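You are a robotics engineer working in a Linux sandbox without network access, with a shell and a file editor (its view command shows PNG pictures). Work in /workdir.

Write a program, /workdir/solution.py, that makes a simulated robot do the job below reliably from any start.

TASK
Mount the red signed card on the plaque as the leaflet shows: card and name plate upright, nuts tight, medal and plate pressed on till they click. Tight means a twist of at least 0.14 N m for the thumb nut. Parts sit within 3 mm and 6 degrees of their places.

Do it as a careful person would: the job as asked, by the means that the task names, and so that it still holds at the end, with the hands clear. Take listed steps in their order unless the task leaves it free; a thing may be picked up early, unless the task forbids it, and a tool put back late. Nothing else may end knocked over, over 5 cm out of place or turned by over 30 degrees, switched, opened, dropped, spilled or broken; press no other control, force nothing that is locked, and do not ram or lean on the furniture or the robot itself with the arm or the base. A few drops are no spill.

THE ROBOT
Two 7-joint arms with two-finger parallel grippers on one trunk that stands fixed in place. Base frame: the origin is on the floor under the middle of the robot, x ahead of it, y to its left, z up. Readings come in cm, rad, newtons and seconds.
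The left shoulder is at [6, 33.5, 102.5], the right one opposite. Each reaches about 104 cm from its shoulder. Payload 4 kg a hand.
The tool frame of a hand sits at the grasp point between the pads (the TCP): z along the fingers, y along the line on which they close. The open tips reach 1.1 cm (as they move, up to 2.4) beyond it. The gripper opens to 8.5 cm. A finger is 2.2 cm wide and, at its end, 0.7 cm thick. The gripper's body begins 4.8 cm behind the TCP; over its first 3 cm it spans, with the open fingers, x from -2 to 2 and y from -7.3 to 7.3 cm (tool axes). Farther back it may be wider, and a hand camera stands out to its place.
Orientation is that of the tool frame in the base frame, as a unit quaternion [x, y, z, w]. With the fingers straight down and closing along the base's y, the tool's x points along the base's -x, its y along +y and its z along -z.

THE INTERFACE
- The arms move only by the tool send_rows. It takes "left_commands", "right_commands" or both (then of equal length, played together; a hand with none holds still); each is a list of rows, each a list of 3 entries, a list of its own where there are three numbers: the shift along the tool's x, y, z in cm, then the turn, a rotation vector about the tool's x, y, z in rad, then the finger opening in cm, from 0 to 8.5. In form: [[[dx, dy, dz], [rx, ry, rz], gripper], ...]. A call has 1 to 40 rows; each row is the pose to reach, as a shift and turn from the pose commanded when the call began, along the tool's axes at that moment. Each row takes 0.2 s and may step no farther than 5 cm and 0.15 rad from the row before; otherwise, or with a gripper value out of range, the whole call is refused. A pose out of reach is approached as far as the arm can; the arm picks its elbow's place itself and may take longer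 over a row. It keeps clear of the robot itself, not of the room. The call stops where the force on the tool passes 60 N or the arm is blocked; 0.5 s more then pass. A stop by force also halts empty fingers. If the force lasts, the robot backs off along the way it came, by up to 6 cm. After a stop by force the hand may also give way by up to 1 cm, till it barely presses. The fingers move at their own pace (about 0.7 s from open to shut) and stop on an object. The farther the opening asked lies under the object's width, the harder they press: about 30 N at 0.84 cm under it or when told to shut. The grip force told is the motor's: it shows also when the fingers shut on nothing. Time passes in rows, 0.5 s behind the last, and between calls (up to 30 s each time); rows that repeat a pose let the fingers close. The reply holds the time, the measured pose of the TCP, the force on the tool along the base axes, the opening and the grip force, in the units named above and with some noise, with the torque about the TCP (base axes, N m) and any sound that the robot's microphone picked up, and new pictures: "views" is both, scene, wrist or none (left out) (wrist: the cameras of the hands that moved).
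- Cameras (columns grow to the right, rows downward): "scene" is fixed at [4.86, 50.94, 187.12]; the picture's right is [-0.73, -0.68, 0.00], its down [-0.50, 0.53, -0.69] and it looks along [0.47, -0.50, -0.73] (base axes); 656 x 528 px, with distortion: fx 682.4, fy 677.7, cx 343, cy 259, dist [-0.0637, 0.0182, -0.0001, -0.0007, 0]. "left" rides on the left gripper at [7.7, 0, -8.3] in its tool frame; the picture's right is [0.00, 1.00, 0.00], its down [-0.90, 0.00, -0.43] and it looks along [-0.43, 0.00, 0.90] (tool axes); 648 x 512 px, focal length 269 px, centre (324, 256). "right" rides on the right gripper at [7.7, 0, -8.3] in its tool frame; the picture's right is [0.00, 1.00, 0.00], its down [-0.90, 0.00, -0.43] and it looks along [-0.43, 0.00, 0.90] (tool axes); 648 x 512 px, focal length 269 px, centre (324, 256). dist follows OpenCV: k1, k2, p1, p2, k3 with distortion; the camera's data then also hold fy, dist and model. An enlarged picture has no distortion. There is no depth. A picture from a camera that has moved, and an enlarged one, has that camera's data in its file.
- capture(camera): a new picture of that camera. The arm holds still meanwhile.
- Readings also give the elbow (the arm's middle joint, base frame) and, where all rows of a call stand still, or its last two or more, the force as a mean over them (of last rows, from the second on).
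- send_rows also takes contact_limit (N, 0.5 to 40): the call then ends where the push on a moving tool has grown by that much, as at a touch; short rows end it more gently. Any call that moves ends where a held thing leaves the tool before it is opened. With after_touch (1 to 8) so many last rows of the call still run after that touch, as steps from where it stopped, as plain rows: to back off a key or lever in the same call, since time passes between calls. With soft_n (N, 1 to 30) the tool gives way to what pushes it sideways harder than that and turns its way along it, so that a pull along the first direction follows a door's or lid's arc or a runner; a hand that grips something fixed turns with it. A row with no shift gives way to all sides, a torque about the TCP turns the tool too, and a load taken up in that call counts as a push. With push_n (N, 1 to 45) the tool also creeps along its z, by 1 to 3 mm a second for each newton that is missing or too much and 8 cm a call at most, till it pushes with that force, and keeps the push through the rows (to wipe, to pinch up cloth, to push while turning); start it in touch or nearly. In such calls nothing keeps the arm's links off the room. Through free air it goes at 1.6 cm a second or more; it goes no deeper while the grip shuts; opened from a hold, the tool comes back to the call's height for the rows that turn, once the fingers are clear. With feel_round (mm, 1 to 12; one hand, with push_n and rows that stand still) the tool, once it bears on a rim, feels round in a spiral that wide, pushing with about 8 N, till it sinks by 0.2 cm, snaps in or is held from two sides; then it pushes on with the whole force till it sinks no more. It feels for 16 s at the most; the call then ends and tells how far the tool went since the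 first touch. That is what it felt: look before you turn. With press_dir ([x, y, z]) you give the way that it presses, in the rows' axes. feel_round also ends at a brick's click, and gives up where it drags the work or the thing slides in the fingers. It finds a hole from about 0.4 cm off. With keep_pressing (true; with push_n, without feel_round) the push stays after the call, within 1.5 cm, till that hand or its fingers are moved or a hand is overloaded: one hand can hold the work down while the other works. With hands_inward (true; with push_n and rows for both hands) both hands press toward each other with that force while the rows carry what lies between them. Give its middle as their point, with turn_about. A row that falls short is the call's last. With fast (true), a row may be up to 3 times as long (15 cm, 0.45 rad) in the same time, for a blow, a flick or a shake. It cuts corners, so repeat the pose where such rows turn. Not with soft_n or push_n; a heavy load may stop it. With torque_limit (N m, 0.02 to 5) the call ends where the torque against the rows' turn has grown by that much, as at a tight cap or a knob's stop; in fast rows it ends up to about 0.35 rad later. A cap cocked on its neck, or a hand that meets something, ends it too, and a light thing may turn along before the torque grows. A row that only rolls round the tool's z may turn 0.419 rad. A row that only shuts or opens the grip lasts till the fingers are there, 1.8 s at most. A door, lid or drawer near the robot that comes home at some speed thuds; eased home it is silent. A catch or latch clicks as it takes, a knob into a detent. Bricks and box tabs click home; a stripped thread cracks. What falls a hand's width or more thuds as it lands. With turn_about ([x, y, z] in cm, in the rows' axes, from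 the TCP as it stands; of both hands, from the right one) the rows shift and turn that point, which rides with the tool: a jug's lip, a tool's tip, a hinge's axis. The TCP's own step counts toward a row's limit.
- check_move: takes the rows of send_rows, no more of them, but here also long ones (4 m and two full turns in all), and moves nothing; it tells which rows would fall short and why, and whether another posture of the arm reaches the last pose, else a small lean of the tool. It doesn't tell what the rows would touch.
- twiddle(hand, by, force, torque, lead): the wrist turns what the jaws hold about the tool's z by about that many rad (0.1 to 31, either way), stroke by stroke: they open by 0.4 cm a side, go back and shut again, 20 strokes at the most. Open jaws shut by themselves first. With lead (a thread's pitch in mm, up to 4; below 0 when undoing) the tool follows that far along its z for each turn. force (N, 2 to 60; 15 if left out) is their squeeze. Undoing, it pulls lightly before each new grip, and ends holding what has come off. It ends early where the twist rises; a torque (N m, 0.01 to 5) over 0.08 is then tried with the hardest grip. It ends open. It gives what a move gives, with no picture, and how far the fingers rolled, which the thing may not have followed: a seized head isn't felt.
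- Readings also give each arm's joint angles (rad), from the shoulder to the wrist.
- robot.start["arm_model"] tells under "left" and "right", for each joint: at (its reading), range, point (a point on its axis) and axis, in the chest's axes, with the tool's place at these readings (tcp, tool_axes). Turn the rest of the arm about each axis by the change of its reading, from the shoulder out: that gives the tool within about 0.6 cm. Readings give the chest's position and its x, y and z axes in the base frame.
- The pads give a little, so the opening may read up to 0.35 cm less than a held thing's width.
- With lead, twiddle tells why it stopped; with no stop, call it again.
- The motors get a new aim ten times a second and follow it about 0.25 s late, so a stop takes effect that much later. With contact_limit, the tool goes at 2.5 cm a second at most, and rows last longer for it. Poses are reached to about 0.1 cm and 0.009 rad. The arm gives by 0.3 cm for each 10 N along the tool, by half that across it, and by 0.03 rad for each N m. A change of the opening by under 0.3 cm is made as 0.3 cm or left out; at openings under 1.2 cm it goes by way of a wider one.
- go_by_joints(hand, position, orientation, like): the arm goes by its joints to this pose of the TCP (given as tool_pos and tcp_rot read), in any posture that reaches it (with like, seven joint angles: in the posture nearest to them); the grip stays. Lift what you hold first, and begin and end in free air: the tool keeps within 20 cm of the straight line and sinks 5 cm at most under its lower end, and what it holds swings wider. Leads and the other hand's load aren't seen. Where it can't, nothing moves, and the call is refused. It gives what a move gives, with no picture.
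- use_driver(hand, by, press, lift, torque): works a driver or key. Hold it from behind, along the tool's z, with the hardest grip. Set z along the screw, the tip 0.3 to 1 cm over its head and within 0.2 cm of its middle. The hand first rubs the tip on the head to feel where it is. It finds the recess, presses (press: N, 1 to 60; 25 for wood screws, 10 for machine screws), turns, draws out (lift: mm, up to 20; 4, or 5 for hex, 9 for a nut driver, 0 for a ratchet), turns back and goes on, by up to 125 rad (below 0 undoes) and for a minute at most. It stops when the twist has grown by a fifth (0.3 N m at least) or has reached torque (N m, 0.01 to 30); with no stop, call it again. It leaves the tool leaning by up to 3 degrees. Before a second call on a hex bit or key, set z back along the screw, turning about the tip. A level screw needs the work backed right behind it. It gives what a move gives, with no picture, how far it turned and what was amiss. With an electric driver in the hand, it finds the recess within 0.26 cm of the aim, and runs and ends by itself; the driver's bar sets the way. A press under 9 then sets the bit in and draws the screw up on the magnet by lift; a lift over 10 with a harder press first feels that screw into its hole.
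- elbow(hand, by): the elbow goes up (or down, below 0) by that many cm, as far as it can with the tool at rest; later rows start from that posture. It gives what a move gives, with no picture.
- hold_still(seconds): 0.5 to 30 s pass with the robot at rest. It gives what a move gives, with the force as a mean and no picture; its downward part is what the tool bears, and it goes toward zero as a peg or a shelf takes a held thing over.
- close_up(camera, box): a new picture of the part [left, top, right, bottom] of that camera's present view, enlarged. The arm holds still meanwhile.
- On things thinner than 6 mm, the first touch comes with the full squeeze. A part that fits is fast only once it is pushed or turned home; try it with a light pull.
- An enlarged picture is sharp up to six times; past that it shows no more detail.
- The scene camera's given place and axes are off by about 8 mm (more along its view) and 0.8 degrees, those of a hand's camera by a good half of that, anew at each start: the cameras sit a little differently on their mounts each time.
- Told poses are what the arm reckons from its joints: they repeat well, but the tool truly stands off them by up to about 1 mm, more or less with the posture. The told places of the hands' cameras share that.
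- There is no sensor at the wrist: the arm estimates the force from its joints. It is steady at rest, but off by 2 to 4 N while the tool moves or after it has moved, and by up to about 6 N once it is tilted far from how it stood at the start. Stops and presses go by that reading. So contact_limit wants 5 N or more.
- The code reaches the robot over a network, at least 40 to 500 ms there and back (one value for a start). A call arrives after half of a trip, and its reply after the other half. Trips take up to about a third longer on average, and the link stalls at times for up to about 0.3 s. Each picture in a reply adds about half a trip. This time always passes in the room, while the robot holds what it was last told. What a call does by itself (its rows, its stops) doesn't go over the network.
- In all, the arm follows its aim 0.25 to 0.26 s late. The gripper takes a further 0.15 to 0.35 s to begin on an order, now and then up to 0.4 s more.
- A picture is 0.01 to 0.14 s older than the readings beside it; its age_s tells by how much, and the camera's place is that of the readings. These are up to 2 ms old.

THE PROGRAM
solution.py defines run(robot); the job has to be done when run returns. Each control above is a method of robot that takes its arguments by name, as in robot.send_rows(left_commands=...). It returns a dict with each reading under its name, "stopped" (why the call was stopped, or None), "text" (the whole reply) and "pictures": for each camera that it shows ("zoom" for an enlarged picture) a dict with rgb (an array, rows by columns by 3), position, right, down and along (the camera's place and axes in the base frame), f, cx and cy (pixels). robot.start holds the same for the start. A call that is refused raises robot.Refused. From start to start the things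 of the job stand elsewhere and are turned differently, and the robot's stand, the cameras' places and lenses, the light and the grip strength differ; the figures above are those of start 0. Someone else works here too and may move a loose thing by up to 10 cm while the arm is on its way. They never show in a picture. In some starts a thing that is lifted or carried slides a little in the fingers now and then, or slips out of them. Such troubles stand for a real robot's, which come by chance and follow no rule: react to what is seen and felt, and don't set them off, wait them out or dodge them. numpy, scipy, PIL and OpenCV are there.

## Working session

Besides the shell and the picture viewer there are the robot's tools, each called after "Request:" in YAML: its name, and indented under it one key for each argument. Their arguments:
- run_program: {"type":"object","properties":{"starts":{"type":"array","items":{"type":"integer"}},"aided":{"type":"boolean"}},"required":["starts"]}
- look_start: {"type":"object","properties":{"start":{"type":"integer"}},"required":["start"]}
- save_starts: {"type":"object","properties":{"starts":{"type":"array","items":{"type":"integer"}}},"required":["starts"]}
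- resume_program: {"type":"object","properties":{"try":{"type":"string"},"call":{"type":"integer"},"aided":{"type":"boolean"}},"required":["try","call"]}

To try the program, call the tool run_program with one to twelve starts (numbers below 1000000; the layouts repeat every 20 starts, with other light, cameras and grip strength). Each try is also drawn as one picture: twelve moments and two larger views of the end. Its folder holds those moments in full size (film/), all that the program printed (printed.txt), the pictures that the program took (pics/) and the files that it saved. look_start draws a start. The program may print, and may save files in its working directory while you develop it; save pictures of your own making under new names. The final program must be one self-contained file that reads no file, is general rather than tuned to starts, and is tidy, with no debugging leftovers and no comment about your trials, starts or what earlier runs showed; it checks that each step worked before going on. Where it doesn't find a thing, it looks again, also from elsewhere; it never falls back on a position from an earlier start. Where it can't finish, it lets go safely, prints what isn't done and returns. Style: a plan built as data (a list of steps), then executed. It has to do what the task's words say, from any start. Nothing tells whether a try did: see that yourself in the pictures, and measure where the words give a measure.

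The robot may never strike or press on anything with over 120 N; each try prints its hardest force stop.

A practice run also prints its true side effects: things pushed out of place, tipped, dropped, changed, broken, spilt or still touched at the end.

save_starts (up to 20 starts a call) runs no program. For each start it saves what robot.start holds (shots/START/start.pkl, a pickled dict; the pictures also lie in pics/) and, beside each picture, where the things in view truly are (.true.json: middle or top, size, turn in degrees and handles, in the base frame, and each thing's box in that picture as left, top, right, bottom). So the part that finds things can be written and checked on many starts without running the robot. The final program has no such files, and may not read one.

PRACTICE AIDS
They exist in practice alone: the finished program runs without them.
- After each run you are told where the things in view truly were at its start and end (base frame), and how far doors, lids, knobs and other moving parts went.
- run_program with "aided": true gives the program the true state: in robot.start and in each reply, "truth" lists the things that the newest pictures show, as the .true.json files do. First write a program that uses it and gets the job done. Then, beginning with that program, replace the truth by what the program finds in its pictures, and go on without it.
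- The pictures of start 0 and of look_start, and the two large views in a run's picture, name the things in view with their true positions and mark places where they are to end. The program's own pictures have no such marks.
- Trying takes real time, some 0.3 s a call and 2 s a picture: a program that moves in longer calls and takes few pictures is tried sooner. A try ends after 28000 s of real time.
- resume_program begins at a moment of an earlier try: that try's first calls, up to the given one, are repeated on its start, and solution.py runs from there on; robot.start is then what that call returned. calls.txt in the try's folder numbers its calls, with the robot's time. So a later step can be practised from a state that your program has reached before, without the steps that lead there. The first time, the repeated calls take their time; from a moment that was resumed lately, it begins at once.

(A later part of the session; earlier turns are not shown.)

```bash
cd /workdir && cat src/30_shapes.py src/35_kinds.py src/40_fit.py
```

```text
# ---------------------------------------------------------------------------------------------
# The shapes of the things on the table
# ---------------------------------------------------------------------------------------------

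LIGHT, DARK, ANY = 1, -1, 0


def oblong(width, height, x=0.0, y=0.0):
    return np.array([[-1, -1], [1, -1], [1, 1], [-1, 1]]) * [width / 2, height / 2] + [x, y]


def disc(radius, x=0.0, y=0.0, sides=24):
    """A regular polygon whose flats stand at the given radius."""
    angles = (np.arange(sides) + 0.5) * 2 * np.pi / sides
    return np.c_[np.cos(angles), np.sin(angles)] * radius / np.cos(np.pi / sides) + [x, y]


def at_height(outline, height):
    return np.c_[outline, np.full(len(outline), height)]


class Shape:
    """A thing made of upright convex prisms, with marks drawn on its faces.

    solids: (outline, bottom, top, tone against the background or None if its edges do not show)
    marks: (outline, height, tone of the inside against the outside)
    """

    def __init__(self, solids, marks=(), spacing=0.2):
        self.solids, self.marks, self.spacing = solids, marks, spacing
        self.faces, self.opaque, lines = [], [], []
        for outline, bottom, top, tone in solids:
            low, high = at_height(outline, bottom), at_height(outline, top)
            normals = np.vstack([unit(np.cross(np.roll(low, -1, 0) - low, UP)), UP, -UP])
            self.faces.append((normals, np.sum(normals * np.vstack([low, high[0], low[0]]), 1)))
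            if tone is not None:
                self.opaque.append(self.faces[-1])
                ends = np.vstack([np.roll(low, -1, 0), np.roll(high, -1, 0), high])
                lines += [(start, end, tone, False) for start, end in zip(np.vstack([low, high, low]), ends)]
        for outline, height, tone in marks:
            ring = at_height(outline, height)
            lines += [(start, end, tone, True) for start, end in zip(ring, np.roll(ring, -1, 0))]
        samples = []
        for start, end, tone, drawn in lines:
            count = max(1, round(np.linalg.norm(end - start) / spacing))
            samples += [(start + (end - start) * (index + 0.5) / count, unit(end - start), tone, drawn)
                        for index in range(count)]
        self.points, self.tangents, self.tones, self.drawn = map(np.array, zip(*samples))
        self.hull = np.vstack([at_height(outline, z) for outline, *heights, _ in solids for z in heights])
        self.radius = np.linalg.norm(self.hull[:, :2], axis=1).max()
        self.low, self.high = self.hull.min(0), self.hull.max(0)

    @lru_cache(maxsize=None)
    def box(self, margin=0.0, count=2):
        """A grid of points through the shape's bounding box, widened by a margin."""
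        return corners(*np.linspace(self.low - margin, self.high + margin, count).T)

    def depth(self, eye, points):
        """How far behind each point the sight line through it first meets the shape."""
        rays = unit(points - eye)
        first = np.full(len(points), np.inf)
        for normals, offsets in self.opaque or self.faces:
            slopes = rays @ normals.T
            crossings = (offsets - points @ normals.T) / np.where(abs(slopes) < 1e-9, 1e-9, slopes)
            enter = np.where(slopes <= -1e-9, crossings, -np.inf).max(1)
            leave = np.where(slopes > -1e-9, crossings, np.inf).min(1)
            first = np.where(enter < leave, np.minimum(first, enter), first)
        return first

    def distance(self, points):
        """About how far each point lies outside the shape."""
        return np.min([(points @ normals.T - offsets).max(1) for normals, offsets in self.faces], 0)

    def edges(self, eye):
        """Contours and marks seen from the eye: indices, directions across them, tone on that side."""
        across = unit(np.cross(self.tangents, self.points - eye))
        one, other = (self.depth(eye, self.points + side * across) for side in (0.002, -0.002))
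        seen = abs(np.minimum(one, other)) < 0.12
        contour = np.maximum(one, other) > 0.3
        tones = self.tones * np.where(self.drawn | (one < other), 1, -1)
        chosen = np.flatnonzero(seen & (self.drawn | contour))
        return chosen, across[chosen], tones[chosen]


HOLES = [(x, y) for x in (-2.3, 2.3) for y in (-5.7, 5.7)]
FRAME_X, STUD_HEIGHT = -4.0, 2.5
STUDS = [(FRAME_X + x, y) for x, y in HOLES]
MEDAL_HOLE, PLATE_SLOT = (5.0, 3.6), (5.0, -3.6)
HALF_BALL = np.array([(-1.005 * u, 0.58 * (1 - u ** 2)) for u in np.linspace(-1, 1, 13)[:-1]])
FOOTBALL = np.vstack([HALF_BALL, -HALF_BALL])

PLAQUE = Shape([(oblong(18, 16), -2.2, 0, DARK)]
               + [(disc(0.3, *stud, sides=16), 0, STUD_HEIGHT - 0.06, ANY) for stud in STUDS],
               [(oblong(1.1, 1.1, *MEDAL_HOLE), 0, DARK), (oblong(3.3, 0.9, *PLATE_SLOT), 0, DARK)], 0.25)
BED = Shape([(oblong(7, 13.2), -1.2, -0.4, DARK)]
            + [(oblong(7, 2.08, 0, y), -0.5, 0, DARK) for y in (-5.56, 5.56)]
            + [(oblong(0.25, 1.7, x, y), -0.5, 0, DARK) for x in (-3.375, 3.375) for y in (-3.75, 3.75)],
            [(disc(0.35, *hole, sides=16), 0, ANY) for hole in HOLES])
CARD = Shape([(oblong(6.35, 8.89), -0.3, 0, None)],
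             [(oblong(6.35, 8.89), 0, LIGHT), (oblong(5.84, 5.58, 0, 1.395), 0, DARK)])
COVER = Shape([(oblong(0.16, 13.04, x), -0.52, -0.08, LIGHT) for x in (-3.37, 3.37)]
              + [(oblong(6.9, 0.16, 0, y), -0.52, -0.08, LIGHT) for y in (-6.44, 6.44)]
              + [(disc(0.51, *hole, sides=16), -0.52, -0.08, LIGHT) for hole in HOLES]
              + [(oblong(7, 13.2), -0.6, 0, None)],
              [(disc(0.35, *hole, sides=16), -0.08, DARK) for hole in HOLES])
NUT = Shape([(disc(1.02, sides=12), -1.0, 0, ANY), (disc(0.65), -1.4, -0.9, ANY)],
            [(disc(0.33), 0, DARK), (disc(0.33)[::-1], -1.4, DARK), (disc(0.65), -1.4, ANY)], 0.1)
MEDAL = Shape([(disc(1.8, sides=36), -0.7, -0.15, ANY), (oblong(1.0, 1.0), -1.5, -0.6, ANY),
               (disc(1.68, sides=36), -0.2, 0, ANY)],
              [(disc(1.27, sides=64), 0, LIGHT), (disc(1.2, sides=64), 0, DARK), (FOOTBALL, 0, ANY)], 0.15)
PLATE = Shape([(oblong(5.4, 2.6), -0.63, -0.07, ANY), (oblong(5.26, 2.46), -0.7, 0, ANY),
               (oblong(3.2, 0.8), -1.5, -0.6, ANY)],
              [(oblong(4.28, 0.36, 0, 0.45), 0, DARK), (oblong(3.08, 0.36, 0, -0.51), 0, DARK)], 0.1)
LONG_LINE_ENDS = [corners(np.linspace(side * 1.65, side * 2.1, 12), np.linspace(0.33, 0.6, 6), (0,))
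                  for side in (-1, 1)]
FRAME_REST = Shape([(oblong(20, 19), -0.8, 0, ANY)]
                   + [(oblong(4.7, 7.1, x, 2.4), 0, 1.2, None) for x in (-5.2, 5.2)], spacing=0.4)
CARD_REST = Shape([(oblong(20, 19), -0.8, 0, ANY), (oblong(1.9, 1.9, -5.1, -5.6), 0, 1.1, None),
                   (oblong(4.0, 1.7, 4.8, -5.6), 0, 1.1, None)]
                  + [(oblong(4.7, 6.0, x, 4.0), 0, 1.2, None) for x in (-5.2, 5.2)], spacing=0.4)
LEAFLET = Shape([(oblong(42, 29.7, 0, 14.85), -17, 0, None)], [(oblong(42, 29.7, 0, 14.85), 0, LIGHT)], 0.5)
LEAFLET_FOOT = Shape([(oblong(42, 3, 0, 1.5), -0.1, 0, None)], [(oblong(42, 3, 0, 1.5), 0, LIGHT)], 0.5)
LEAFLET_SLOPE = 1.10


@dataclass(frozen=True, eq=False)
class Kind:
    """What is known of a kind of thing before it is seen.

    paint: (colour, outline, hole in that outline or None, weight) for telling it from other things
    height: how far above the table its top face usually lies
    sure: the score from which a fit of its shape is believed
    alike: in how many turns about its z it looks and fits the same
    lies: turns by which it may lie otherwise than face up
    grips: (angle of the closing line, width) for each way to take it
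    waist: how far under the top face the pads hold it; bite: how far past that the tips may go
    """
    name: str
    shape: Shape
    paint: tuple = ()
    height: float = 0.0
    sure: float = 0.0
    alike: int = 1
    lies: tuple = ()
    grips: tuple = ()
    waist: float = 0.0
    bite: float = 0.0


def tipped(angles, ways):
    return tuple(turn(angle * np.cos(way), angle * np.sin(way))
                 for angle in angles for way in np.arange(ways) * 2 * np.pi / ways)


def card_paint(colour):
    return (colour, oblong(5.8, 3.6, 0, 2.3), None, 1), ("white", oblong(6, 2.6, 0, -3), None, 1)


def rest_paint(*load):
    return ("grey", oblong(19.5, 18.5), None, 1), ("grey", oblong(24, 23), oblong(21.5, 20.5), -1), *load


plaque = Kind("plaque", PLAQUE,
              (("walnut", oblong(18, 16), None, 1), ("walnut", oblong(22, 20), oblong(20, 18), -0.5)),
              height=2.2, sure=0.24)
leaflet = Kind("leaflet", LEAFLET, sure=0.3)
leaflet_foot = Kind("foot of the leaflet", LEAFLET_FOOT,
                    (("white", oblong(42, 1.2, 0, 0.7), None, 1), ("white", oblong(47, 3.5), oblong(43, 3.5, 0, 1.3), -1)))
frame_rest = Kind("rest of bed and cover", FRAME_REST, rest_paint(("black", oblong(6, 12, 5.2, 2.4), None, 1)),
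                  height=0.8, sure=0.3)
card_rest = Kind("rest of the cards", CARD_REST,
                 rest_paint(("white", oblong(16, 2.6, 0, 1), None, 1), ("blue", oblong(16, 4, 0, 6), None, 2)),
                 height=0.8, sure=0.3)
other_card = Kind("blue card", CARD, card_paint("blue"), height=2.3, sure=0.35)
bed = Kind("card bed", BED, (("black", oblong(7, 13.2), None, 1), ("black", oblong(11, 17), oblong(9, 15), -0.8)),
           height=3.2, sure=0.22, alike=2, lies=tipped([0.25], 4), grips=((0, 7.0),), waist=0.8, bite=0.3)
card = Kind("red card", CARD, card_paint("red"),
            height=2.3, sure=0.35, lies=tipped([0.25], 4), grips=((0, 6.35),), waist=0.15, bite=0.08)
cover = Kind("cover", COVER, (("line", oblong(7.0, 13.2), oblong(6.4, 12.6), 1),),
             height=2.6, sure=0.3, alike=2, lies=tipped([0.25], 4), grips=((0, 7.0),), waist=0.3, bite=0.22)
nut = Kind("thumb nut", NUT, (("yellow", disc(0.95), disc(0.35), 1), ("yellow", disc(2.3), disc(1.5), -1)),
           height=1.6, sure=0.36, alike=12, lies=tipped([0.8], 8) + tipped([np.pi / 2], 16) + (turn(x=np.pi),),
           grips=tuple((step * np.pi / 6, 2.06) for step in range(6)), waist=0.5, bite=0.5)
medal = Kind("medal", MEDAL,
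             (("green", disc(1.5), disc(0.9), 1), ("red", FOOTBALL, None, 1), ("green", disc(2.8), disc(2.1), -1)),
             height=1.9, sure=0.42, alike=2, lies=tipped([0.4], 6),
             grips=tuple((step * np.pi / 12, 3.6) for step in range(12)), waist=0.4, bite=0.22)
plate = Kind("name plate", PLATE, (("yellow", oblong(5.2, 2.3), None, 1), ("yellow", oblong(8, 5.2), oblong(6.2, 3.4), -1)),
             height=1.9, sure=0.35, lies=tipped([0.25, 0.55], 2) + (turn(y=0.35), turn(y=-0.35)),
             grips=((0, 5.4), (np.pi / 2, 2.6)), waist=0.35, bite=0.27)


# ---------------------------------------------------------------------------------------------
# Fitting a shape to the edges in pictures
# ---------------------------------------------------------------------------------------------

def nudge(change):
    """Pose made of a shift (the first three numbers) and a turn (the last three)."""
    return shift(*change[:3]) @ turn(*change[3:6])


def find_edges(shape, pose, view, reach, hidden_by=()):
    """Search across each visible edge of the shape, up to `reach` cm to either side.

    Gives the edge points (in the shape's frame), the directions searched, how far along them an
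    edge was found, and how clear it is (0 to 1).
    """
    chosen, across, tones = shape.edges(apply(inverse(pose), view.eye))
    points = apply(pose, shape.points[chosen])
    across, along = across @ pose[:3, :3].T, shape.tangents[chosen] @ pose[:3, :3].T
    seen = view.shows(view.project(points + reach * across)) & view.shows(view.project(points - reach * across))
    for other, other_pose in hidden_by:
        local = inverse(other_pose)
        seen &= other.depth(apply(local, view.eye), apply(local, points)) > -0.1
    chosen, points, across, along, tones = (array[seen] for array in (chosen, points, across, along, tones))
    if not len(chosen):
        return np.zeros((0, 3)), np.zeros((0, 3)), np.zeros(0), np.zeros(0)

    pixel = np.linalg.norm(points - view.eye, axis=1).mean() / view.focal
    step = max(0.6 * pixel, reach / 24)
    offsets = np.arange(-int(reach / step) - 6, int(reach / step) + 7) * step
    profiles = 0
    for slide in (-0.3, 0.0, 0.3):
        spots = (points + slide * shape.spacing * along)[:, None] + offsets[:, None] * across[:, None]
        profiles += cv2.remap(view.smooth, view.project(spots).astype(np.float32), None, cv2.INTER_LINEAR)
    slopes = gaussian_filter1d(profiles, 1.3, axis=1, order=1) / (profiles.mean((1, 2), keepdims=True) + 90)
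    strength = np.linalg.norm(slopes, axis=2) * (slopes.sum(2) * tones[:, None] >= 0)
    before, here, after = strength[:, 3:-5], strength[:, 4:-4], strength[:, 5:-3]
    clarity = here / (here + 0.02) * (here >= before) * (here > after)
    best = np.arange(len(here)), np.argmax(clarity * np.exp(-0.4 * (offsets[4:-4] / reach) ** 2), axis=1)
    fraction = (after - before)[best] / np.maximum(2 * (2 * here - before - after)[best], 1e-9)
    return shape.points[chosen], across, offsets[4:-4][best[1]] + step * np.clip(fraction, -1, 1), clarity[best]


@dataclass
class Fit:
    """A fitted pose, and how well the pictures bear it out (0 to 1)."""
    pose: np.ndarray
    score: float


FREE = (1.0, 1.0, 1.0, 0.3, 0.3, 0.3)
LEVEL = (1.0, 1.0, 1.0, 0.0005, 0.0005, 0.3)
SLIDING = (1.0, 1.0, 0.002, 0.0005, 0.0005, 0.3)
HELD_FIRMLY = (0.05, 0.03, 0.02, 0.01, 0.05, 0.01)
HELD_LOOSELY = (0.5, 0.03, 0.5, 0.01, 0.3, 0.01)
FIXED = (1e-4,) * 6
FINE = (0.15, 0.1, 0.06, 0.05, 0.05)


def fit(shape, pose, views, reaches, play=FREE, axes=None, hidden_by=()):
    """Move the pose onto the edges in the views, searching less and less far.

    `play` tells how freely it may shift along and turn about the given axes (the base frame's).
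    """
    frame = placed(np.eye(4) if axes is None else axes, pose[:3, 3])
    held, change, score = inverse(frame) @ pose, np.zeros(6), 0.0
    stiffness = np.diag((0.05 / np.array(play)) ** 2)
    for reach in reaches:
        found = [find_edges(shape, pose, view, reach, hidden_by) for view in views]
        points, across, offsets, clarity = map(np.concatenate, zip(*found))
        if len(points) < 12:
            return Fit(pose, 0.0)
        across = across @ frame[:3, :3]
        levers = np.c_[across, np.cross(apply(pose, points) @ frame[:3, :3] - pose[:3, 3] @ frame[:3, :3], across)]
        step = np.zeros(6)
        for slack in (1.0, 0.6, 0.4, 0.3, 0.3):
            weights = clarity ** 2 / (1 + ((offsets - levers @ step) / (slack * reach)) ** 2) ** 2
            step = np.linalg.solve(levers.T * weights @ levers + stiffness,
                                   levers.T * weights @ offsets - stiffness @ change)
        change += step
        pose = frame @ nudge(change) @ held
        score = np.mean(clarity * np.exp(-((offsets - levers @ step) / (0.6 * reach)) ** 2))
    return Fit(pose, score)
```

```bash
cd /workdir && cat src/50_find.py src/60_bench.py
```

```text
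# ---------------------------------------------------------------------------------------------
# Finding things in pictures
# ---------------------------------------------------------------------------------------------

def ramp(values, none, full):
    return np.clip((values - none) / (full - none), 0, 1)


def look_of(image, valid, scale):
    """Per pixel: how much it has of each colour, and the doubled direction of its edges."""
    image = image.astype(np.float32) / 255
    hue, purity, light = cv2.split(cv2.cvtColor(cv2.GaussianBlur(image, (0, 0), 0.6), cv2.COLOR_RGB2HSV))
    hue = (hue + 60) % 360 - 60
    plain = ramp(purity, 0.32, 0.2)
    grey = image.mean(2)
    around = cv2.morphologyEx(grey, cv2.MORPH_OPEN, np.ones((2 * int(0.3 * scale) + 3,) * 2, np.uint8))
    layers = {
        "yellow": ramp(hue, 30, 50) * ramp(hue, 64, 56) * ramp(purity, 0.15, 0.35) * ramp(light, 0.2, 0.35),
        "wood": ramp(hue, 24, 29) * ramp(hue, 62, 52) * ramp(purity, 0.2, 0.3) * ramp(light, 0.12, 0.22),
        "walnut": ramp(hue, 0, 8) * ramp(hue, 33, 28) * ramp(purity, 0.1, 0.25) * ramp(light, 0.62, 0.5),
        "red": ramp(abs(hue), 27, 19) * ramp(purity, 0.35, 0.55),
        "green": ramp(abs(hue - 130), 50, 35) * ramp(purity, 0.12, 0.3) * ramp(light, 0.08, 0.16),
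        "blue": ramp(abs(hue - 215), 30, 20) * ramp(purity, 0.3, 0.5),
        "black": ramp(light, 0.38, 0.28) * ramp(purity, 0.55, 0.35),
        "grey": plain,
        "white": plain * ramp(light, 0.5, 0.7),
        "line": plain * ramp((grey - around) / (around + 0.15), 0.03, 0.15),
    }
    logs = np.log(image + 0.1)
    slopes = cv2.Sobel(logs, -1, 1, 0) + 1j * cv2.Sobel(logs, -1, 0, 1)
    edges = (slopes ** 2).sum(2) / ((abs(slopes) ** 2).sum(2) + 0.3)
    layers["cos"], layers["sin"] = edges.real, edges.imag
    valid = cv2.erode(valid.astype(np.uint8), np.ones((3, 3), np.uint8))
    return {name: (layer * valid).astype(np.float32) for name, layer in layers.items()}


@lru_cache(maxsize=None)
def stencils(kind, detail):
    """A scale (pixels to the cm), and for each heading of the thing the weights on each layer."""
    shape = kind.shape
    scale = np.clip(detail / shape.radius, 2.0, detail / 3.5)
    half = int((1.1 * shape.radius + 1.8) * scale)
    chosen, across, _ = shape.edges(np.array([0.01, 0.01, 500.0]))
    level = abs(shape.tangents[chosen, 2]) < 0.5
    points, across = shape.points[chosen[level], :2], across[level, 0] + 1j * across[level, 1]
    span = 2 * np.pi / kind.alike
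    count = max(1, round(span * shape.radius * scale / 2.5))
    result = []
    for angle in np.arange(count) * span / count:
        to_pixels = scale * turn(z=angle)[:2, :2].T
        columns, rows = np.round(points @ to_pixels + half).astype(int).T
        edges = np.zeros((2 * half + 1,) * 2, complex)
        np.add.at(edges, (rows, columns), (across * np.exp(1j * angle)) ** 2 / len(points))
        layers = {"cos": edges.real, "sin": edges.imag}
        for colour, outline, hole, weight in kind.paint:
            area = np.zeros(edges.shape)
            for polygon, value in ((outline, 1), (hole, 0)):
                if polygon is not None:
                    cv2.fillPoly(area, [np.round(16 * (polygon @ to_pixels + half)).astype(np.int32)], value, shift=4)
            layers[colour] = layers.get(colour, 0) + weight * area / area.sum()
        result.append((angle, {name: layer.astype(np.float32) for name, layer in layers.items()}))
    return scale, result


def sweep(kind, view, middle, extent, count=1):
    """The likeliest level poses of a thing within `extent` (x, y) of a point, at its height."""
    scale, headings = stencils(kind, 36 if max(extent) < 8 or kind is cover else 20)
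    plane, border = shift(*middle), len(headings[0][1]["cos"]) // 2
    size = tuple(2 * (int(length * scale) + border) + 1 for length in extent)
    fine = int(np.ceil(7 / scale))
    layers = look_of(*view.flatten(plane, (size[0] * fine, size[1] * fine), scale * fine), scale * fine)
    layers = {name: cv2.resize(layers[name], size, interpolation=cv2.INTER_AREA) for name in headings[0][1]}
    best = angles = None
    for angle, weights in headings:
        cues = {name: cv2.matchTemplate(layers[name], stencil, cv2.TM_CCORR) for name, stencil in weights.items()}
        cues["cos"] += cues.pop("sin")
        scores = np.prod([np.maximum(cue, 0) + 0.03 for cue in cues.values()], 0) ** (1 / len(cues))
        if best is None:
            best, angles = scores, np.full(scores.shape, angle)
        angles[scores > best] = angle
        best = np.maximum(best, scores)
    found = []
    for _ in range(count):
        row, column = np.unravel_index(best.argmax(), best.shape)
        position = on_plane(plane, size, scale, [column + border, row + border])
        found.append(Fit(shift(*position) @ turn(z=angles[row, column]), float(best[row, column])))
        cv2.circle(best, (int(column), int(row)), int(1.3 * kind.shape.radius * scale), -9.0, -1)
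    return found


def lettering(pose, views):
    """How much print the plate shows where the ends of its long upper line belong."""
    patches = [cv2.remap(view.smooth, view.project(apply(pose, points))[None].astype(np.float32), None,
                         cv2.INTER_LINEAR).sum(2) for view in views for points in LONG_LINE_ENDS]
    return sum(patch.std() / (patch.mean() + 30) for patch in patches)


def best_fits(shape, poses, views, reaches, count):
    return sorted((fit(shape, pose, views, reaches) for pose in poses), key=lambda found: -found.score)[:count]


def measure(kind, views, near, extent=3.0):
    """The pose of a thing that lies near a point in any of its ways, and how well its colours match."""
    shape, colour, poses = kind.shape, 0.0, []
    reach = np.clip(0.08 * shape.radius, 0.35, 0.6)
    for view in views:
        sighting = sweep(kind, view, near, (extent, extent))[0]
        colour = max(colour, sighting.score)
        guesses = [sighting.pose @ turn(z=end) @ lie @ shift(z=kind.waist if kind is nut else 0.0)
                   for end in ((0.0,) if kind.alike > 1 else (0.0, np.pi)) for lie in (np.eye(4), *kind.lies)]
        for found in best_fits(shape, guesses, [view], (reach, 0.7 * reach, 0.4 * reach, 0.1), 3):
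            sight = unit(found.pose[:3, 3] - view.eye)
            poses += [shift(*sight * depth) @ found.pose for depth in (-1.6, -0.8, 0.0, 0.8, 1.6)]
    poses = [found.pose @ turn(z=twist) for found in best_fits(shape, poses, views, (reach, 0.6 * reach, 0.12), 4)
             for twist in ((-0.17, 0.0, 0.17) if kind is nut else (0.0,))]
    best = best_fits(shape, poses, views, FINE, 1)[0]
    if kind is plate and lettering(best.pose @ turn(z=np.pi), views) > lettering(best.pose, views):
        best = fit(shape, best.pose @ turn(z=np.pi), views, FINE)
    return best, colour


def calibration(kind, views, near):
    """The change of the camera's mount that makes all views show the thing in one place."""
    poses = [sweep(kind, view, near, (2.5, 2.5))[0].pose for view in views]
    poses = [fit(kind.shape, pose, [view], (0.4, 0.3, 0.2, 0.12), LEVEL).pose for pose, view in zip(poses, views)]
    for index, pose in enumerate(poses):
        poses[index] = pose @ turn(z=np.pi * round(wrap(heading(poses[0]) - heading(pose)) / np.pi))
    anchor, change = poses[0], np.zeros(12)
    for reach in (0.12, 0.08, 0.05):
        sights = []
        for pose, view in zip(poses, views):
            pose = fit(kind.shape, pose, [view], (reach, reach)).pose
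            points, across, offsets, clarity = find_edges(kind.shape, pose, view, reach)
            local = inverse(view.camera)
            normals = across @ local[:3, :3].T
            heights = np.sum(normals * apply(local @ pose, points), 1) + offsets
            sights.append((local, points, normals, heights, clarity / (1 + (2 * offsets / reach) ** 2)))

        def misses(x):
            pose, mount = anchor @ nudge(x[6:]), inverse(nudge(x[:6]))
            return np.concatenate([weights * (np.sum(normals * apply(mount @ local @ pose, points), 1) - heights)
                                   for local, points, normals, heights, weights in sights])

        change = least_squares(misses, change, loss="soft_l1", f_scale=0.01, x_scale=[1, 1, 1, 0.05, 0.05, 0.05] * 2).x
        pose, correction = anchor @ nudge(change[6:]), nudge(change[:6])
        poses = [view.camera @ inverse(view.camera @ correction) @ pose for view in views]
    return correction, min(fit(kind.shape, pose, [view], (0.08,), FIXED).score for pose, view in zip(poses, views))


# ---------------------------------------------------------------------------------------------
# What is on the table, and how the hands get about in it
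# ---------------------------------------------------------------------------------------------

@dataclass(eq=False)
class Thing:
    """A thing where it was last seen.

    seen_by, views: the arm that measured it there, and its pictures
    seat: once it is mounted, its pose on the plaque
    """
    kind: Kind
    pose: np.ndarray
    seen_by: Arm = None
    views: list = field(default_factory=list)
    seat: np.ndarray = None

    @property
    def middle(self):
        return apply(self.pose, [0, 0, self.kind.shape.low[2] / 2])

    def outline(self, margin):
        return apply(self.pose, self.kind.shape.box(margin))


class Bench:
    """The table's height, the things on it, and the bounds that the hands keep within."""

    def __init__(self):
        self.table, self.things = -np.inf, []
        self.back, self.right = np.inf, -np.inf

    def all(self, kind):
        return [thing for thing in self.things if thing.kind is kind]

    @property
    def plaque(self):
        return self.all(plaque)[0]

    def on_plaque(self):
        """Shape and pose of each mounted part."""
        return [(thing.kind.shape, thing.pose) for thing in self.things if thing.seat is not None]

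    def move_plaque(self, pose):
        self.plaque.pose = pose
        for thing in self.things:
            if thing.seat is not None:
                thing.pose = pose @ thing.seat

    def keep_off_walls(self, shoulder):
        """The light tent and the wall stand beyond the things: go no farther than the hand's size past them."""
        places = np.array([thing.pose[:3, 3] for thing in self.things])
        self.back, self.right = places[:, 0].max() + 12.0, min(places[:, 1].min(), shoulder[1] - 3.0) - 12.0

    def gaps(self, points, skip=()):
        """How far each point stays from the table, the bounds and the things."""
        gaps = np.min([points[:, 2] - self.table, self.back - points[:, 0], points[:, 1] - self.right], 0)
        for thing in self.things:
            if thing not in skip:
                shape, box = thing.kind.shape, thing.outline(2.5)
                near = np.flatnonzero(points[:, 2] < box[:, 2].max())
                local = apply(inverse(thing.pose), points[near])
                inside = np.all((local > shape.low - 2.5) & (local < shape.high + 2.5), 1)
                if inside.any():
                    gaps[near[inside]] = np.minimum(gaps[near[inside]], shape.distance(local[inside]))
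        return np.minimum(gaps, 2.5)

    def room(self, tool, opening, skip=(), load=None):
        """Room to spare around a hand and its load (points in the tool frame); below 0 it is too tight."""
        points, margins = hand_points(round(opening, 1))
        room = np.min(self.gaps(apply(tool, points), skip) - margins)
        return room if load is None else min(room, self.gaps(apply(tool, load), skip).min())

    def route(self, arm, goal, opening):
        """A clear path between two poses in free air: straight, or as low as may be over the things."""
        skip, load, points = (), None, hand_points(round(opening, 1))[0]
        if arm.holding:
            skip, load = (arm.holding,), apply(arm.held, arm.holding.kind.shape.box(0.0, 7))
            points = np.vstack([points, load])

        def raised(pose, height, back):
            lift = self.table + height - apply(pose, points)[:, 2].min()
            return arm.within_reach(shift(-back, 0, max(lift, 0.0)) @ pose, 2.0)

        routes = [[goal]] + [[raised(arm.pose, height, 0), raised(arm.pose, height, back),
                              raised(goal, height, back), raised(goal, height, 0), goal]
                             for heights in ((4.5, 6.6), (10.0, 14.0), (28.0,))
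                             for back in (0, 4, 8, 14) for height in heights]
        wanted = min(0.8, *(self.room(end, opening, skip, load) - 0.1 for end in (arm.pose, goal)))
        spare = min(1.0, *(arm.posture(end)[0] - 0.2 for end in (arm.pose, goal)))
        for stops in routes:
            legs = [(a, b) for a, b in zip([arm.pose] + stops, stops) if not np.allclose(a, b, atol=0.01)]
            probes = [pose for leg in legs for pose in arm.line(*leg, step=1.0)]
            if all(arm.posture(pose)[0] > spare and self.room(pose, opening, skip, load) > wanted for pose in probes):
                step = 3.0 if arm.holding else 4.5
                return [pose for a, b in legs for pose in arm.line(a, b, step) + [b]] or [goal]
        raise Setback("there is no clear way for the hand")

    def vantage(self, arm, target, height, aside):
        """A tool pose in free air from which the camera looks down on a point."""
        outward = np.arctan2(*(target - arm.shoulder)[1::-1])
        tool = pointing_down(target, outward) @ turn(y=0.35)
        eye = apply(shift(*target) @ turn(z=outward), [0.0, aside, height])
        tool = arm.within_reach(placed(tool, eye - tool[:3, :3] @ arm.mount[:3, 3]))
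        for _ in range(30):
            if self.room(tool, MAX_OPENING) > 1.0:
                break
            tool = arm.within_reach(shift(-0.5, 0.2, 0.5) @ tool)
        return tool


class Motion:
    """Takes the hands about in free air; one works over the table while the other waits aside."""

    def __init__(self, robot, bench):
        self.bench = bench
        self.arms = [Arm(robot, name) for name in ("left", "right")]

    def nearest(self, point):
        return min(self.arms, key=lambda arm: np.linalg.norm(point - arm.shoulder))

    @staticmethod
    def waiting_place(arm):
        return pointing_down(arm.shoulder + [21, 0, 17], 0.0)

    def get_ready(self):
        """Bring both hands in front of their shoulders, elbows up and wrists unwound."""
        for arm in self.arms:
            home = self.waiting_place(arm)
            if abs(arm.position[1]) > abs(home[1, 3]) + 2.5:
                inside = [min(arm.position[0], 33.0), home[1, 3], max(arm.position[2], home[2, 3])]
                arm.move(arm.rolled_to(placed(arm.pose, inside), np.clip(arm.roll, -2.8, 2.8)))
            if not arm.unwind(home):
                arm.move(home)
            if np.linalg.norm(arm.position - home[:3, 3]) > 1.0:
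                raise Setback(f"the {arm.name} hand did not get to its waiting place")

    def park(self, arm):
        home = self.waiting_place(arm)
        if np.linalg.norm(arm.position - home[:3, 3]) > 1.0:
            self.travel(arm, home, arm.grip)

    def go(self, arm, goal, opening=MAX_OPENING):
        for other in self.arms:
            if other is not arm:
                self.park(other)
        self.travel(arm, goal, arm.grip if arm.holding else opening)

    def travel(self, arm, goal, opening):
        for _ in range(2):
            if not arm.follow(self.bench.route(arm, goal, opening), opening):
                raise Setback(f"the {arm.name} hand was stopped on its way")
            arm.raise_elbow()
            error = inverse(arm.pose) @ goal
            if np.linalg.norm(error[:3, 3]) < 0.8 and np.linalg.norm(rotvec(error)) < 0.08:
                return
            dbg('SHORT', arm.name, goal, arm.pose, arm.joints, arm.posture(goal))  #DBG
        raise Setback(f"the {arm.name} hand fell short of its goal")
```

```bash
cd /workdir && cat src/70_eyes.py src/80_grasps.py
```

```text
# ---------------------------------------------------------------------------------------------
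# Looking
# ---------------------------------------------------------------------------------------------

# Places of a hand's camera for looking over the table, from its shoulder: ahead, inward, up.
STATIONS = (((32, 0, 38), (32, 22, 38)), ((40, -2, 36), (40, 15, 36), (25, 12, 36)))
# Poses for calibrating a camera: the wrist's roll, then the tool's shift (x, y) and turn (x, y).
CALIBRATION_POSES = ((-2.1, 0, 0, 0, 0), (0, 0, 0, 0, 0), (0, -3, 0, 0, 0.4),
                     (0, -3, -5, 0.3, 0.15), (0, -3, 5, -0.3, 0.15), (2.1, 0, 0, 0, 0))
LEAST_COLOUR = 0.24


class Eyes:
    """Finds things with the hands' cameras and keeps the bench's record of them true."""

    def __init__(self, bench, motion):
        self.bench, self.motion = bench, motion
        self.overview = []

    def look_over(self, stations):
        self.overview = []
        for arm in self.motion.arms:
            for ahead, inward, up in stations:
                eye = arm.shoulder + [ahead, -arm.side * inward, up]
                tool = pointing_down(eye, 0.0) @ turn(y=0.44)
                self.motion.go(arm, placed(tool, eye - tool[:3, :3] @ arm.mount[:3, 3]))
                self.overview.append(arm.look(eye + corners((-15, 34), (-26, 26), (-46,))))
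        dpic('overview', self.overview)  #DBG

    def overviews(self):
        """The overview at hand, if any, and then new ones from other places."""
        new = STATIONS[::-1] if self.overview else STATIONS
        if self.overview:
            yield self.overview
        for stations in new:
            self.look_over(stations)
            yield self.overview

    def is_free(self, point, view, sought):
        """Whether what shows at a point is neither a drawing on the leaflet nor another known thing."""
        for thing in self.bench.things:
            if thing.kind is leaflet:
                local = apply(inverse(thing.pose), [view.eye, point])
                if LEAFLET.depth(local[0], local[1:])[0] < 0:
                    return False
            elif thing is not sought and (thing.kind is sought.kind or thing.kind.shape.radius < 4):
                if np.linalg.norm((thing.middle - point)[:2]) < thing.kind.shape.radius + 0.4:
                    return False
        return True

    def sightings(self, sought, count):
        """Where the overview shows something like the thing sought, the likeliest place first."""
        kind, found, distinct = sought.kind, [], []
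        for view in self.overview:
            middle = [view.eye[0] + 10, view.eye[1], self.bench.table + kind.height]
            found += [sighting for sighting in sweep(kind, view, middle, (26, 28), 3 * count)
                      if self.is_free(sighting.pose[:3, 3], view, sought)]
        for sighting in sorted(found, key=lambda sighting: -sighting.score):
            if sighting.score > 0.15 and all(np.linalg.norm((sighting.pose - other.pose)[:3, 3]) > 2.0
                                             for other in distinct):
                distinct.append(sighting)
        return distinct[:count]

    def find_table(self):
        """The plaque's rough pose, which gives the table's height."""
        for views in self.overviews():
            inner = sorted(views, key=lambda view: abs(view.eye[1]))[:2]
            guess = max((sweep(plaque, view, view.eye + [10, 0, -drop], (26, 28))[0]
                         for view in inner for drop in range(32, 62, 4)), key=lambda sighting: sighting.score)
            found = fit(PLAQUE, guess.pose, views, (2.0, 1.5, 1.0, 0.8, 0.8), LEVEL)
            dbg('table', guess.score, guess.pose, found.score, found.pose)  #DBG
            if guess.score > 0.35 and found.score > plaque.sure:
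                self.bench.table = found.pose[2, 3] - plaque.height
                self.bench.things = [Thing(plaque, found.pose)]
                return
        raise Setback("the plaque is not to be seen")

    def find_fixture(self, kind):
        """The leaflet or a rest: these are only to be kept clear of, so the overview will do."""
        self.bench.things = [thing for thing in self.bench.things if thing.kind is not kind]
        probe, lean = (leaflet_foot, turn(x=LEAFLET_SLOPE)) if kind is leaflet else (kind, np.eye(4))
        for views in self.overviews():
            fits = [(sighting.score, fit(kind.shape, sighting.pose @ lean, views, (1.2, 0.9, 0.6, 0.6), SLIDING))
                    for sighting in self.sightings(Thing(probe, np.eye(4)), 4)]
            dbg('fixture', kind.name, *[_f(c) + '/' + _f(f.score) + _f(f.pose) for c, f in fits[:3]])  #DBG
            fits = [(colour * found.score, found.pose) for colour, found in fits if found.score > kind.sure]
            if fits:
                self.bench.things.append(Thing(kind, max(fits, key=lambda pair: pair[0])[1]))
                return
        raise Setback(f"the {kind.name} is not to be seen")

    def calibrate(self, arm):
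        """Find how the camera truly sits on the hand, from views all round a flat thing with sharp edges."""
        for _ in self.overviews():
            targets = [(rank, np.linalg.norm(sighting.pose[:3, 3] - arm.shoulder), kind, sighting.pose[:3, 3])
                       for kind in (cover, card)
                       for rank, sighting in enumerate(self.sightings(Thing(kind, np.eye(4)), 2))]
            for _, distance, kind, point in sorted(targets, key=lambda target: target[:2]):
                if distance > 75:
                    continue
                above, views = arm.within_reach(pointing_down(point + 12 * UP, 0.0), 5.0), []
                for roll, x, y, about_x, about_y in CALIBRATION_POSES:
                    tool = arm.rolled_to(above, roll) @ shift(x, y) @ turn(about_x, about_y)
                    self.motion.go(arm, arm.within_reach(tool))
                    views.append(arm.look(point + at_height(disc(kind.shape.radius + 2.5), 0)))
                correction, score = calibration(kind, views, point)
                dbg('calibrate', arm.name, kind.name, point, score, correction[:3, 3], np.degrees(rotvec(correction)))  #DBG
                if score > kind.sure and np.linalg.norm(correction[:3, 3]) < 2.5:
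                    arm.mount = arm.mount @ correction
                    return
                dpic('calfail', views)  #DBG
        raise Setback(f"the {arm.name} camera could not be calibrated")

    def close_views(self, arm, kind, point):
        """Two enlarged views down on a point, one from either side."""
        radius, views = kind.shape.radius, []
        height = 16.0 + 0.65 * radius
        tools = [self.bench.vantage(arm, point, height, side * 0.28 * height) for side in (-1, 1)]
        for tool in sorted(tools, key=lambda tool: np.linalg.norm(tool[:3, 3] - arm.position)):
            self.motion.go(arm, tool)
            views.append(arm.look(point + at_height(disc(radius + 2.0), 0)))
        return views

    def inspect(self, thing, point, arm=None):
        """Look closely at a place; if the thing lies there, take down its pose."""
        kind, arm = thing.kind, arm or self.motion.nearest(point)
        views = self.close_views(arm, kind, point)
        found, colour = measure(kind, views, point)
        seen = Thing(kind, found.pose)
        above = apply(found.pose, kind.shape.hull)[:, 2].min() - self.bench.table
        dbg('inspect', arm.name, kind.name, point, '->', found.pose, 'fit', found.score, 'colour', colour, 'above', above)  #DBG
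        dpic('inspect ' + kind.name, views, (kind.name, found.pose))  #DBG
        if (found.score < kind.sure or colour < LEAST_COLOUR or not -1.5 < above < 5.5
                or any(other is not thing and np.linalg.norm(other.middle - seen.middle) < 1.2
                       for other in self.bench.all(kind))):
            return False
        thing.pose, thing.seen_by, thing.views = found.pose, arm, views
        return True

    def search(self, thing):
        """Look all over the table for a thing, and then closely at each place that may be it."""
        for _ in self.overviews():
            for sighting in self.sightings(thing, 4):
                dbg('sighting', thing.kind.name, sighting.score, sighting.pose)  #DBG
                if self.inspect(thing, sighting.pose[:3, 3]):
                    return thing
        raise Setback(f"the {thing.kind.name} is not to be seen")

    def locate(self, thing, arm=None):
        """Measure a thing afresh; search for it if it is no longer where it was."""
        if not self.inspect(thing, thing.middle + 0.4 * UP, arm):
            self.overview = []
            self.search(thing)

    def locate_plaque(self, arm):
        """Measure the plaque with this arm's camera; what is mounted on it goes along."""
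        board = self.bench.plaque
        for _ in range(3):
            views = self.close_views(arm, plaque, board.pose[:3, 3])
            found = fit(PLAQUE, board.pose, views, (0.3, 0.2, *FINE), LEVEL, hidden_by=self.bench.on_plaque())
            dbg('plaque', arm.name, found.pose, found.score)  #DBG
            if board.views and found.score > plaque.sure:
                self.bench.move_plaque(found.pose)
                board.seen_by, board.views = arm, views
                return
            self.locate(board, arm)
            self.bench.move_plaque(board.pose)
        raise Setback("the plaque could not be measured")

    def confirm(self, arm, thing, play=FREE, hidden_by=()):
        """One more look at a thing, from where the hand is: refine its pose, or tell that it has moved."""
        shape, view = thing.kind.shape, arm.look(thing.outline(0.6))
        found = fit(shape, thing.pose, thing.views + [view], FINE, play, hidden_by=hidden_by)
        score = fit(shape, found.pose, [view], (0.1, 0.08), FIXED, hidden_by=hidden_by).score
        dbg('confirm', thing.kind.name, (found.pose - thing.pose)[:3, 3], np.degrees(rotvec(inverse(thing.pose) @ found.pose)), 'joint', found.score, 'own', score)  #DBG
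        dpic('confirm ' + thing.kind.name, thing.views + [view], (thing.kind.name, found.pose))  #DBG
        if score < 0.7 * thing.kind.sure:
            thing.seen_by = None
            raise Setback(f"the {thing.kind.name} is not where it was")
        return found.pose

    def check_hold(self, arm):
        """Measure how the thing sits between the fingers."""
        kind = arm.holding.kind
        view = arm.look(apply(arm.pose @ arm.held, kind.shape.box(0.7)))
        if not arm.grips():
            raise Setback(f"the {kind.name} has slipped out of the fingers")
        expected, pad = arm.pose @ arm.held, shift(z=tip_reach(arm.opening) - 0.3)
        firm = fit(kind.shape, expected, [view], FINE, HELD_FIRMLY, arm.pose)
        slides = [arm.pose @ pad @ shift(x, 0, z) @ turn(y=angle) @ inverse(pad) @ arm.held
                  for x, z, angle in product((-0.5, 0, 0.5), (0, 0.4), (-0.2, 0, 0.2))]
        loose = max((fit(kind.shape, pose, [view], (0.35, 0.25, *FINE), HELD_LOOSELY, arm.pose) for pose in slides),
                    key=lambda found: found.score)
        found = firm if firm.score > 0.88 * loose.score else loose
        dbg('hold', kind.name, *[_f(f.score) + _f((inverse(arm.pose) @ f.pose - arm.held)[:3, 3]) + _f(np.degrees(rotvec(inverse(arm.pose) @ f.pose @ inverse(arm.held)))) for f in (firm, loose)])  #DBG
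        dpic('hold ' + kind.name, [view], (kind.name, found.pose))  #DBG
        if found.score < 0.7 * kind.sure:
            raise Setback(f"the {kind.name} cannot be made out in the fingers")
        arm.held = inverse(arm.pose) @ found.pose


# ---------------------------------------------------------------------------------------------
# Choosing how to take a thing, and where to lay it down if it cannot go on at once
# ---------------------------------------------------------------------------------------------

SLACK = 0.9          # how much wider than a thing the fingers come and go
APPROACH = 2.4       # the last stretch to a thing, along the fingers
STEEPEST = 1.2       # how far the hand may lean


@dataclass(eq=False)
class Transfer:
    """One way to take a thing (`held` is its pose in the tool frame) and the pose to bring it to."""
    arm: Arm
    held: np.ndarray
    width: float
    goal: np.ndarray = None
    final: bool = False


@lru_cache(maxsize=None)
def holds(kind):
    """Every way the pads can hold a thing: how poor each is, the thing's pose in the tool frame, its width."""
    pitches = np.arange(-24, 24) if kind is nut else np.arange(-5, 6)
    result = []
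    for (angle, width), end, pitch in product(kind.grips, (-np.pi / 2, np.pi / 2), pitches * np.pi / 24):
        for along, less in product((0.0, -0.6, 0.6) if pitch else (0.0,), (0.0, 0.1, 0.2, 0.4)):
            if kind.waist + kind.bite - less > 0.12:
                tool = (shift(z=-kind.waist) @ turn(z=angle + end) @ turn(x=np.pi) @ turn(y=pitch)
                        @ shift(along, 0, kind.bite - less - tip_reach(width)))
                result.append((0.3 * abs(along) + less / (kind.waist + kind.bite), inverse(tool), width))
    return tuple(map(np.array, zip(*result)))


def cheapest_first(options, *surcharges):
    """Yield (cost, item) in the order of the cost plus the item's surcharges, worked out only as needed."""
    heap = [(cost, index, 0, item) for index, (cost, item) in enumerate(options)]
    heapq.heapify(heap)
    while heap:
        cost, index, paid, item = heapq.heappop(heap)
        if paid == len(surcharges):
            yield cost, item
        elif (extra := surcharges[paid](item)) < np.inf:
            heapq.heappush(heap, (cost + extra, index, paid + 1, item))


def lean(tool):
    """Angle between the fingers and straight down."""
    return np.arccos(np.clip(-tool[..., 2, 2], -1, 1))


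def stretch(way, pose):
    """How awkward it is for the arm to hold a thing at this pose; infinite if out of reach."""
    tool = pose @ inverse(way.held)
    postures = [way.arm.posture(stop) for stop in (tool, tool @ shift(z=-APPROACH))]
    spare, bends, rolls = min(posture[0] for posture in postures), *np.abs(postures).T[1:]
    if spare < 0.1 or bends.min() < 0.35 or bends.max() > 1.95 or rolls.max() > WRIST_ROLL_LIMIT:
        return np.inf
    return (0.1 * max(0.0, 6.0 - spare) + 0.8 * max(0.0, 2.0 - spare) + 0.4 * max(0.0, rolls.max() - 2.0) + 0.01 * rolls.max()
            + 0.003 * np.linalg.norm(tool[:3, 3] - way.arm.shoulder))


class Planner:
    """Weighs the ways of taking a thing by the arms' reach and the room around the hand."""

    def __init__(self, bench, arms):
        self.bench, self.arms = bench, arms

    def tightness(self, thing, way, pose):
        """How cramped the hand is when it holds the thing at this pose; infinite if it does not fit in."""
        tool, rooms = pose @ inverse(way.held), []
        for back, slack in ((0, 0), (0, SLACK), (0.3, SLACK), (1.2, SLACK), (APPROACH, SLACK)):
            rooms.append(self.bench.room(tool @ shift(z=-back), way.width + slack, (thing,)))
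            if rooms[-1] < -0.02:
                return np.inf
        return 3.0 * max(0.0, 0.25 - min(rooms[2:]))

    def ways(self, kind, pose, squarely=False):
        """(cost, Transfer) for each hold that does not lean the hand too far with the thing at this pose."""
        costs, helds, widths = holds(kind)
        tools = pose[:3, :3] @ helds[:, :3, :3].transpose(0, 2, 1)
        fit_for_use = (lean(tools) < STEEPEST) & (abs(tools[:, 2, 1]) < 0.62)
        if squarely:
            fit_for_use &= lean(helds) < 0.01
        return [(cost, Transfer(arm, held, width)) for arm in self.arms for cost, held, width
                in zip(*(values[fit_for_use] for values in (costs + 0.7 * lean(tools), helds, widths)))]

    def onto_seat(self, thing, pose, seat):
        """The best way to take a thing from a pose straight to its seat, as (cost, Transfer), or None."""
        kind = thing.kind
        goals = [seat @ turn(z=index * 2 * np.pi / kind.alike) for index in range(kind.alike)]
        options = [(cost + 1.5 * lean(way.held), (way, goal))
                   for cost, way in self.ways(kind, pose, kind is nut) for goal in goals]
        at_start = lru_cache(maxsize=None)(lambda way: self.tightness(thing, way, pose))
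        for cost, (way, goal) in cheapest_first(options, lambda move: stretch(move[0], pose) + stretch(*move),
                                                lambda move: at_start(move[0]),
                                                lambda move: self.tightness(thing, *move)):
            return cost, replace(way, goal=goal, final=True)
        return None

    def lay_downs(self, thing, ways, sideways=False):
        """Ways to lay a thing on a free part of a rest, each with another pose for it to come to rest in."""
        shape, options, used = thing.kind.shape, [], set()
        spots = [apply(rest.pose, [x, y, 0]) for rest in self.bench.all(frame_rest) + self.bench.all(card_rest)
                 for x, y in product((-6.5, -3, 0, 3, 6.5), (-6, -3.2))]
        places = [(0.01 * np.linalg.norm(spot - thing.middle), shift(*spot) @ turn(z=angle))
                  for spot, angle in product(spots, np.arange(12) * np.pi / 6)]
        tips = (np.pi / 2, -np.pi / 2) if sideways else (0.0, 0.25, -0.25) if thing.kind is nut else (0.0,)
        for (cost, way), tip in product(ways, tips):
            line = way.held[1, :3]
            lying = turn(x=tip) @ turn(z=-np.arctan2(line[1], line[0]))
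            lying = shift(z=-apply(lying, shape.hull)[:, 2].min()) @ lying
            tool, (points, margins) = lying @ inverse(way.held), hand_points(round(way.width, 1))
            fall = max(0.0, np.max(margins - apply(tool, points)[:, 2]))
            if lean(tool) < STEEPEST and fall < 0.45:
                cost += lean(tool) + 2.0 * fall + (0.0 if sideways else abs(tip))
                options += [(cost + far, (way, place @ shift(z=fall) @ lying)) for far, place in places]

        def resting(goal):
            pose = placed(np.eye(4), goal[:3, 3]) if thing.kind is nut and not sideways else goal
            return shift(z=spots[0][2] - apply(pose, shape.hull)[:, 2].min()) @ pose

        def key(goal):
            return (*np.round(resting(goal)[:2, 3] / 2), *np.round(resting(goal)[:2, 2 if sideways else 0], 1))

        def crowded(move):
            if key(move[1]) in used:
                return np.inf
            gaps = self.bench.gaps(apply(shift(z=0.6) @ move[1], shape.box(0.0, 5)), (thing,))
            return 0.0 if gaps.min() > 0.3 else np.inf

        for _, (way, goal) in cheapest_first(options, lambda move: stretch(*move), crowded,
                                             lambda move: self.tightness(thing, *move)):
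            if key(goal) not in used:
                used.add(key(goal))
                yield replace(way, goal=goal), resting(goal)

    def picks(self, thing, pose):
        """For each arm and each slant of the thing between the fingers, the best way to take it."""
        groups = {}
        for cost, way in self.ways(thing.kind, pose):
            slant = (way.arm, way.width, *np.round(way.held[:3, 2], 2), round(way.held[0, 3], 1))
            groups.setdefault(slant, []).append((cost, way))
        return [best for group in groups.values() for best in islice(cheapest_first(
            group, lambda way: stretch(way, pose), lambda way: self.tightness(thing, way, pose)), 1)]

    def by_way_of_a_rest(self, thing, pose, seat, sideways):
        """A first move that lays the thing where it can be taken better: face up, or a nut on its side."""
        for way, resting in islice(self.lay_downs(thing, self.picks(thing, pose), sideways), 12 if sideways else 60):
            if self.by_way_of_a_rest(thing, resting, seat, False) if sideways else self.onto_seat(thing, resting, seat):
                return way
        return None

    def next_transfer(self, thing, seat):
        if direct := self.onto_seat(thing, thing.pose, seat):
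            return direct[1]
        for sideways in (False, True) if thing.kind is nut else (False,):
            if way := self.by_way_of_a_rest(thing, thing.pose, seat, sideways):
                return way
        raise Setback(f"there is no way to take the {thing.kind.name} as it lies")
```

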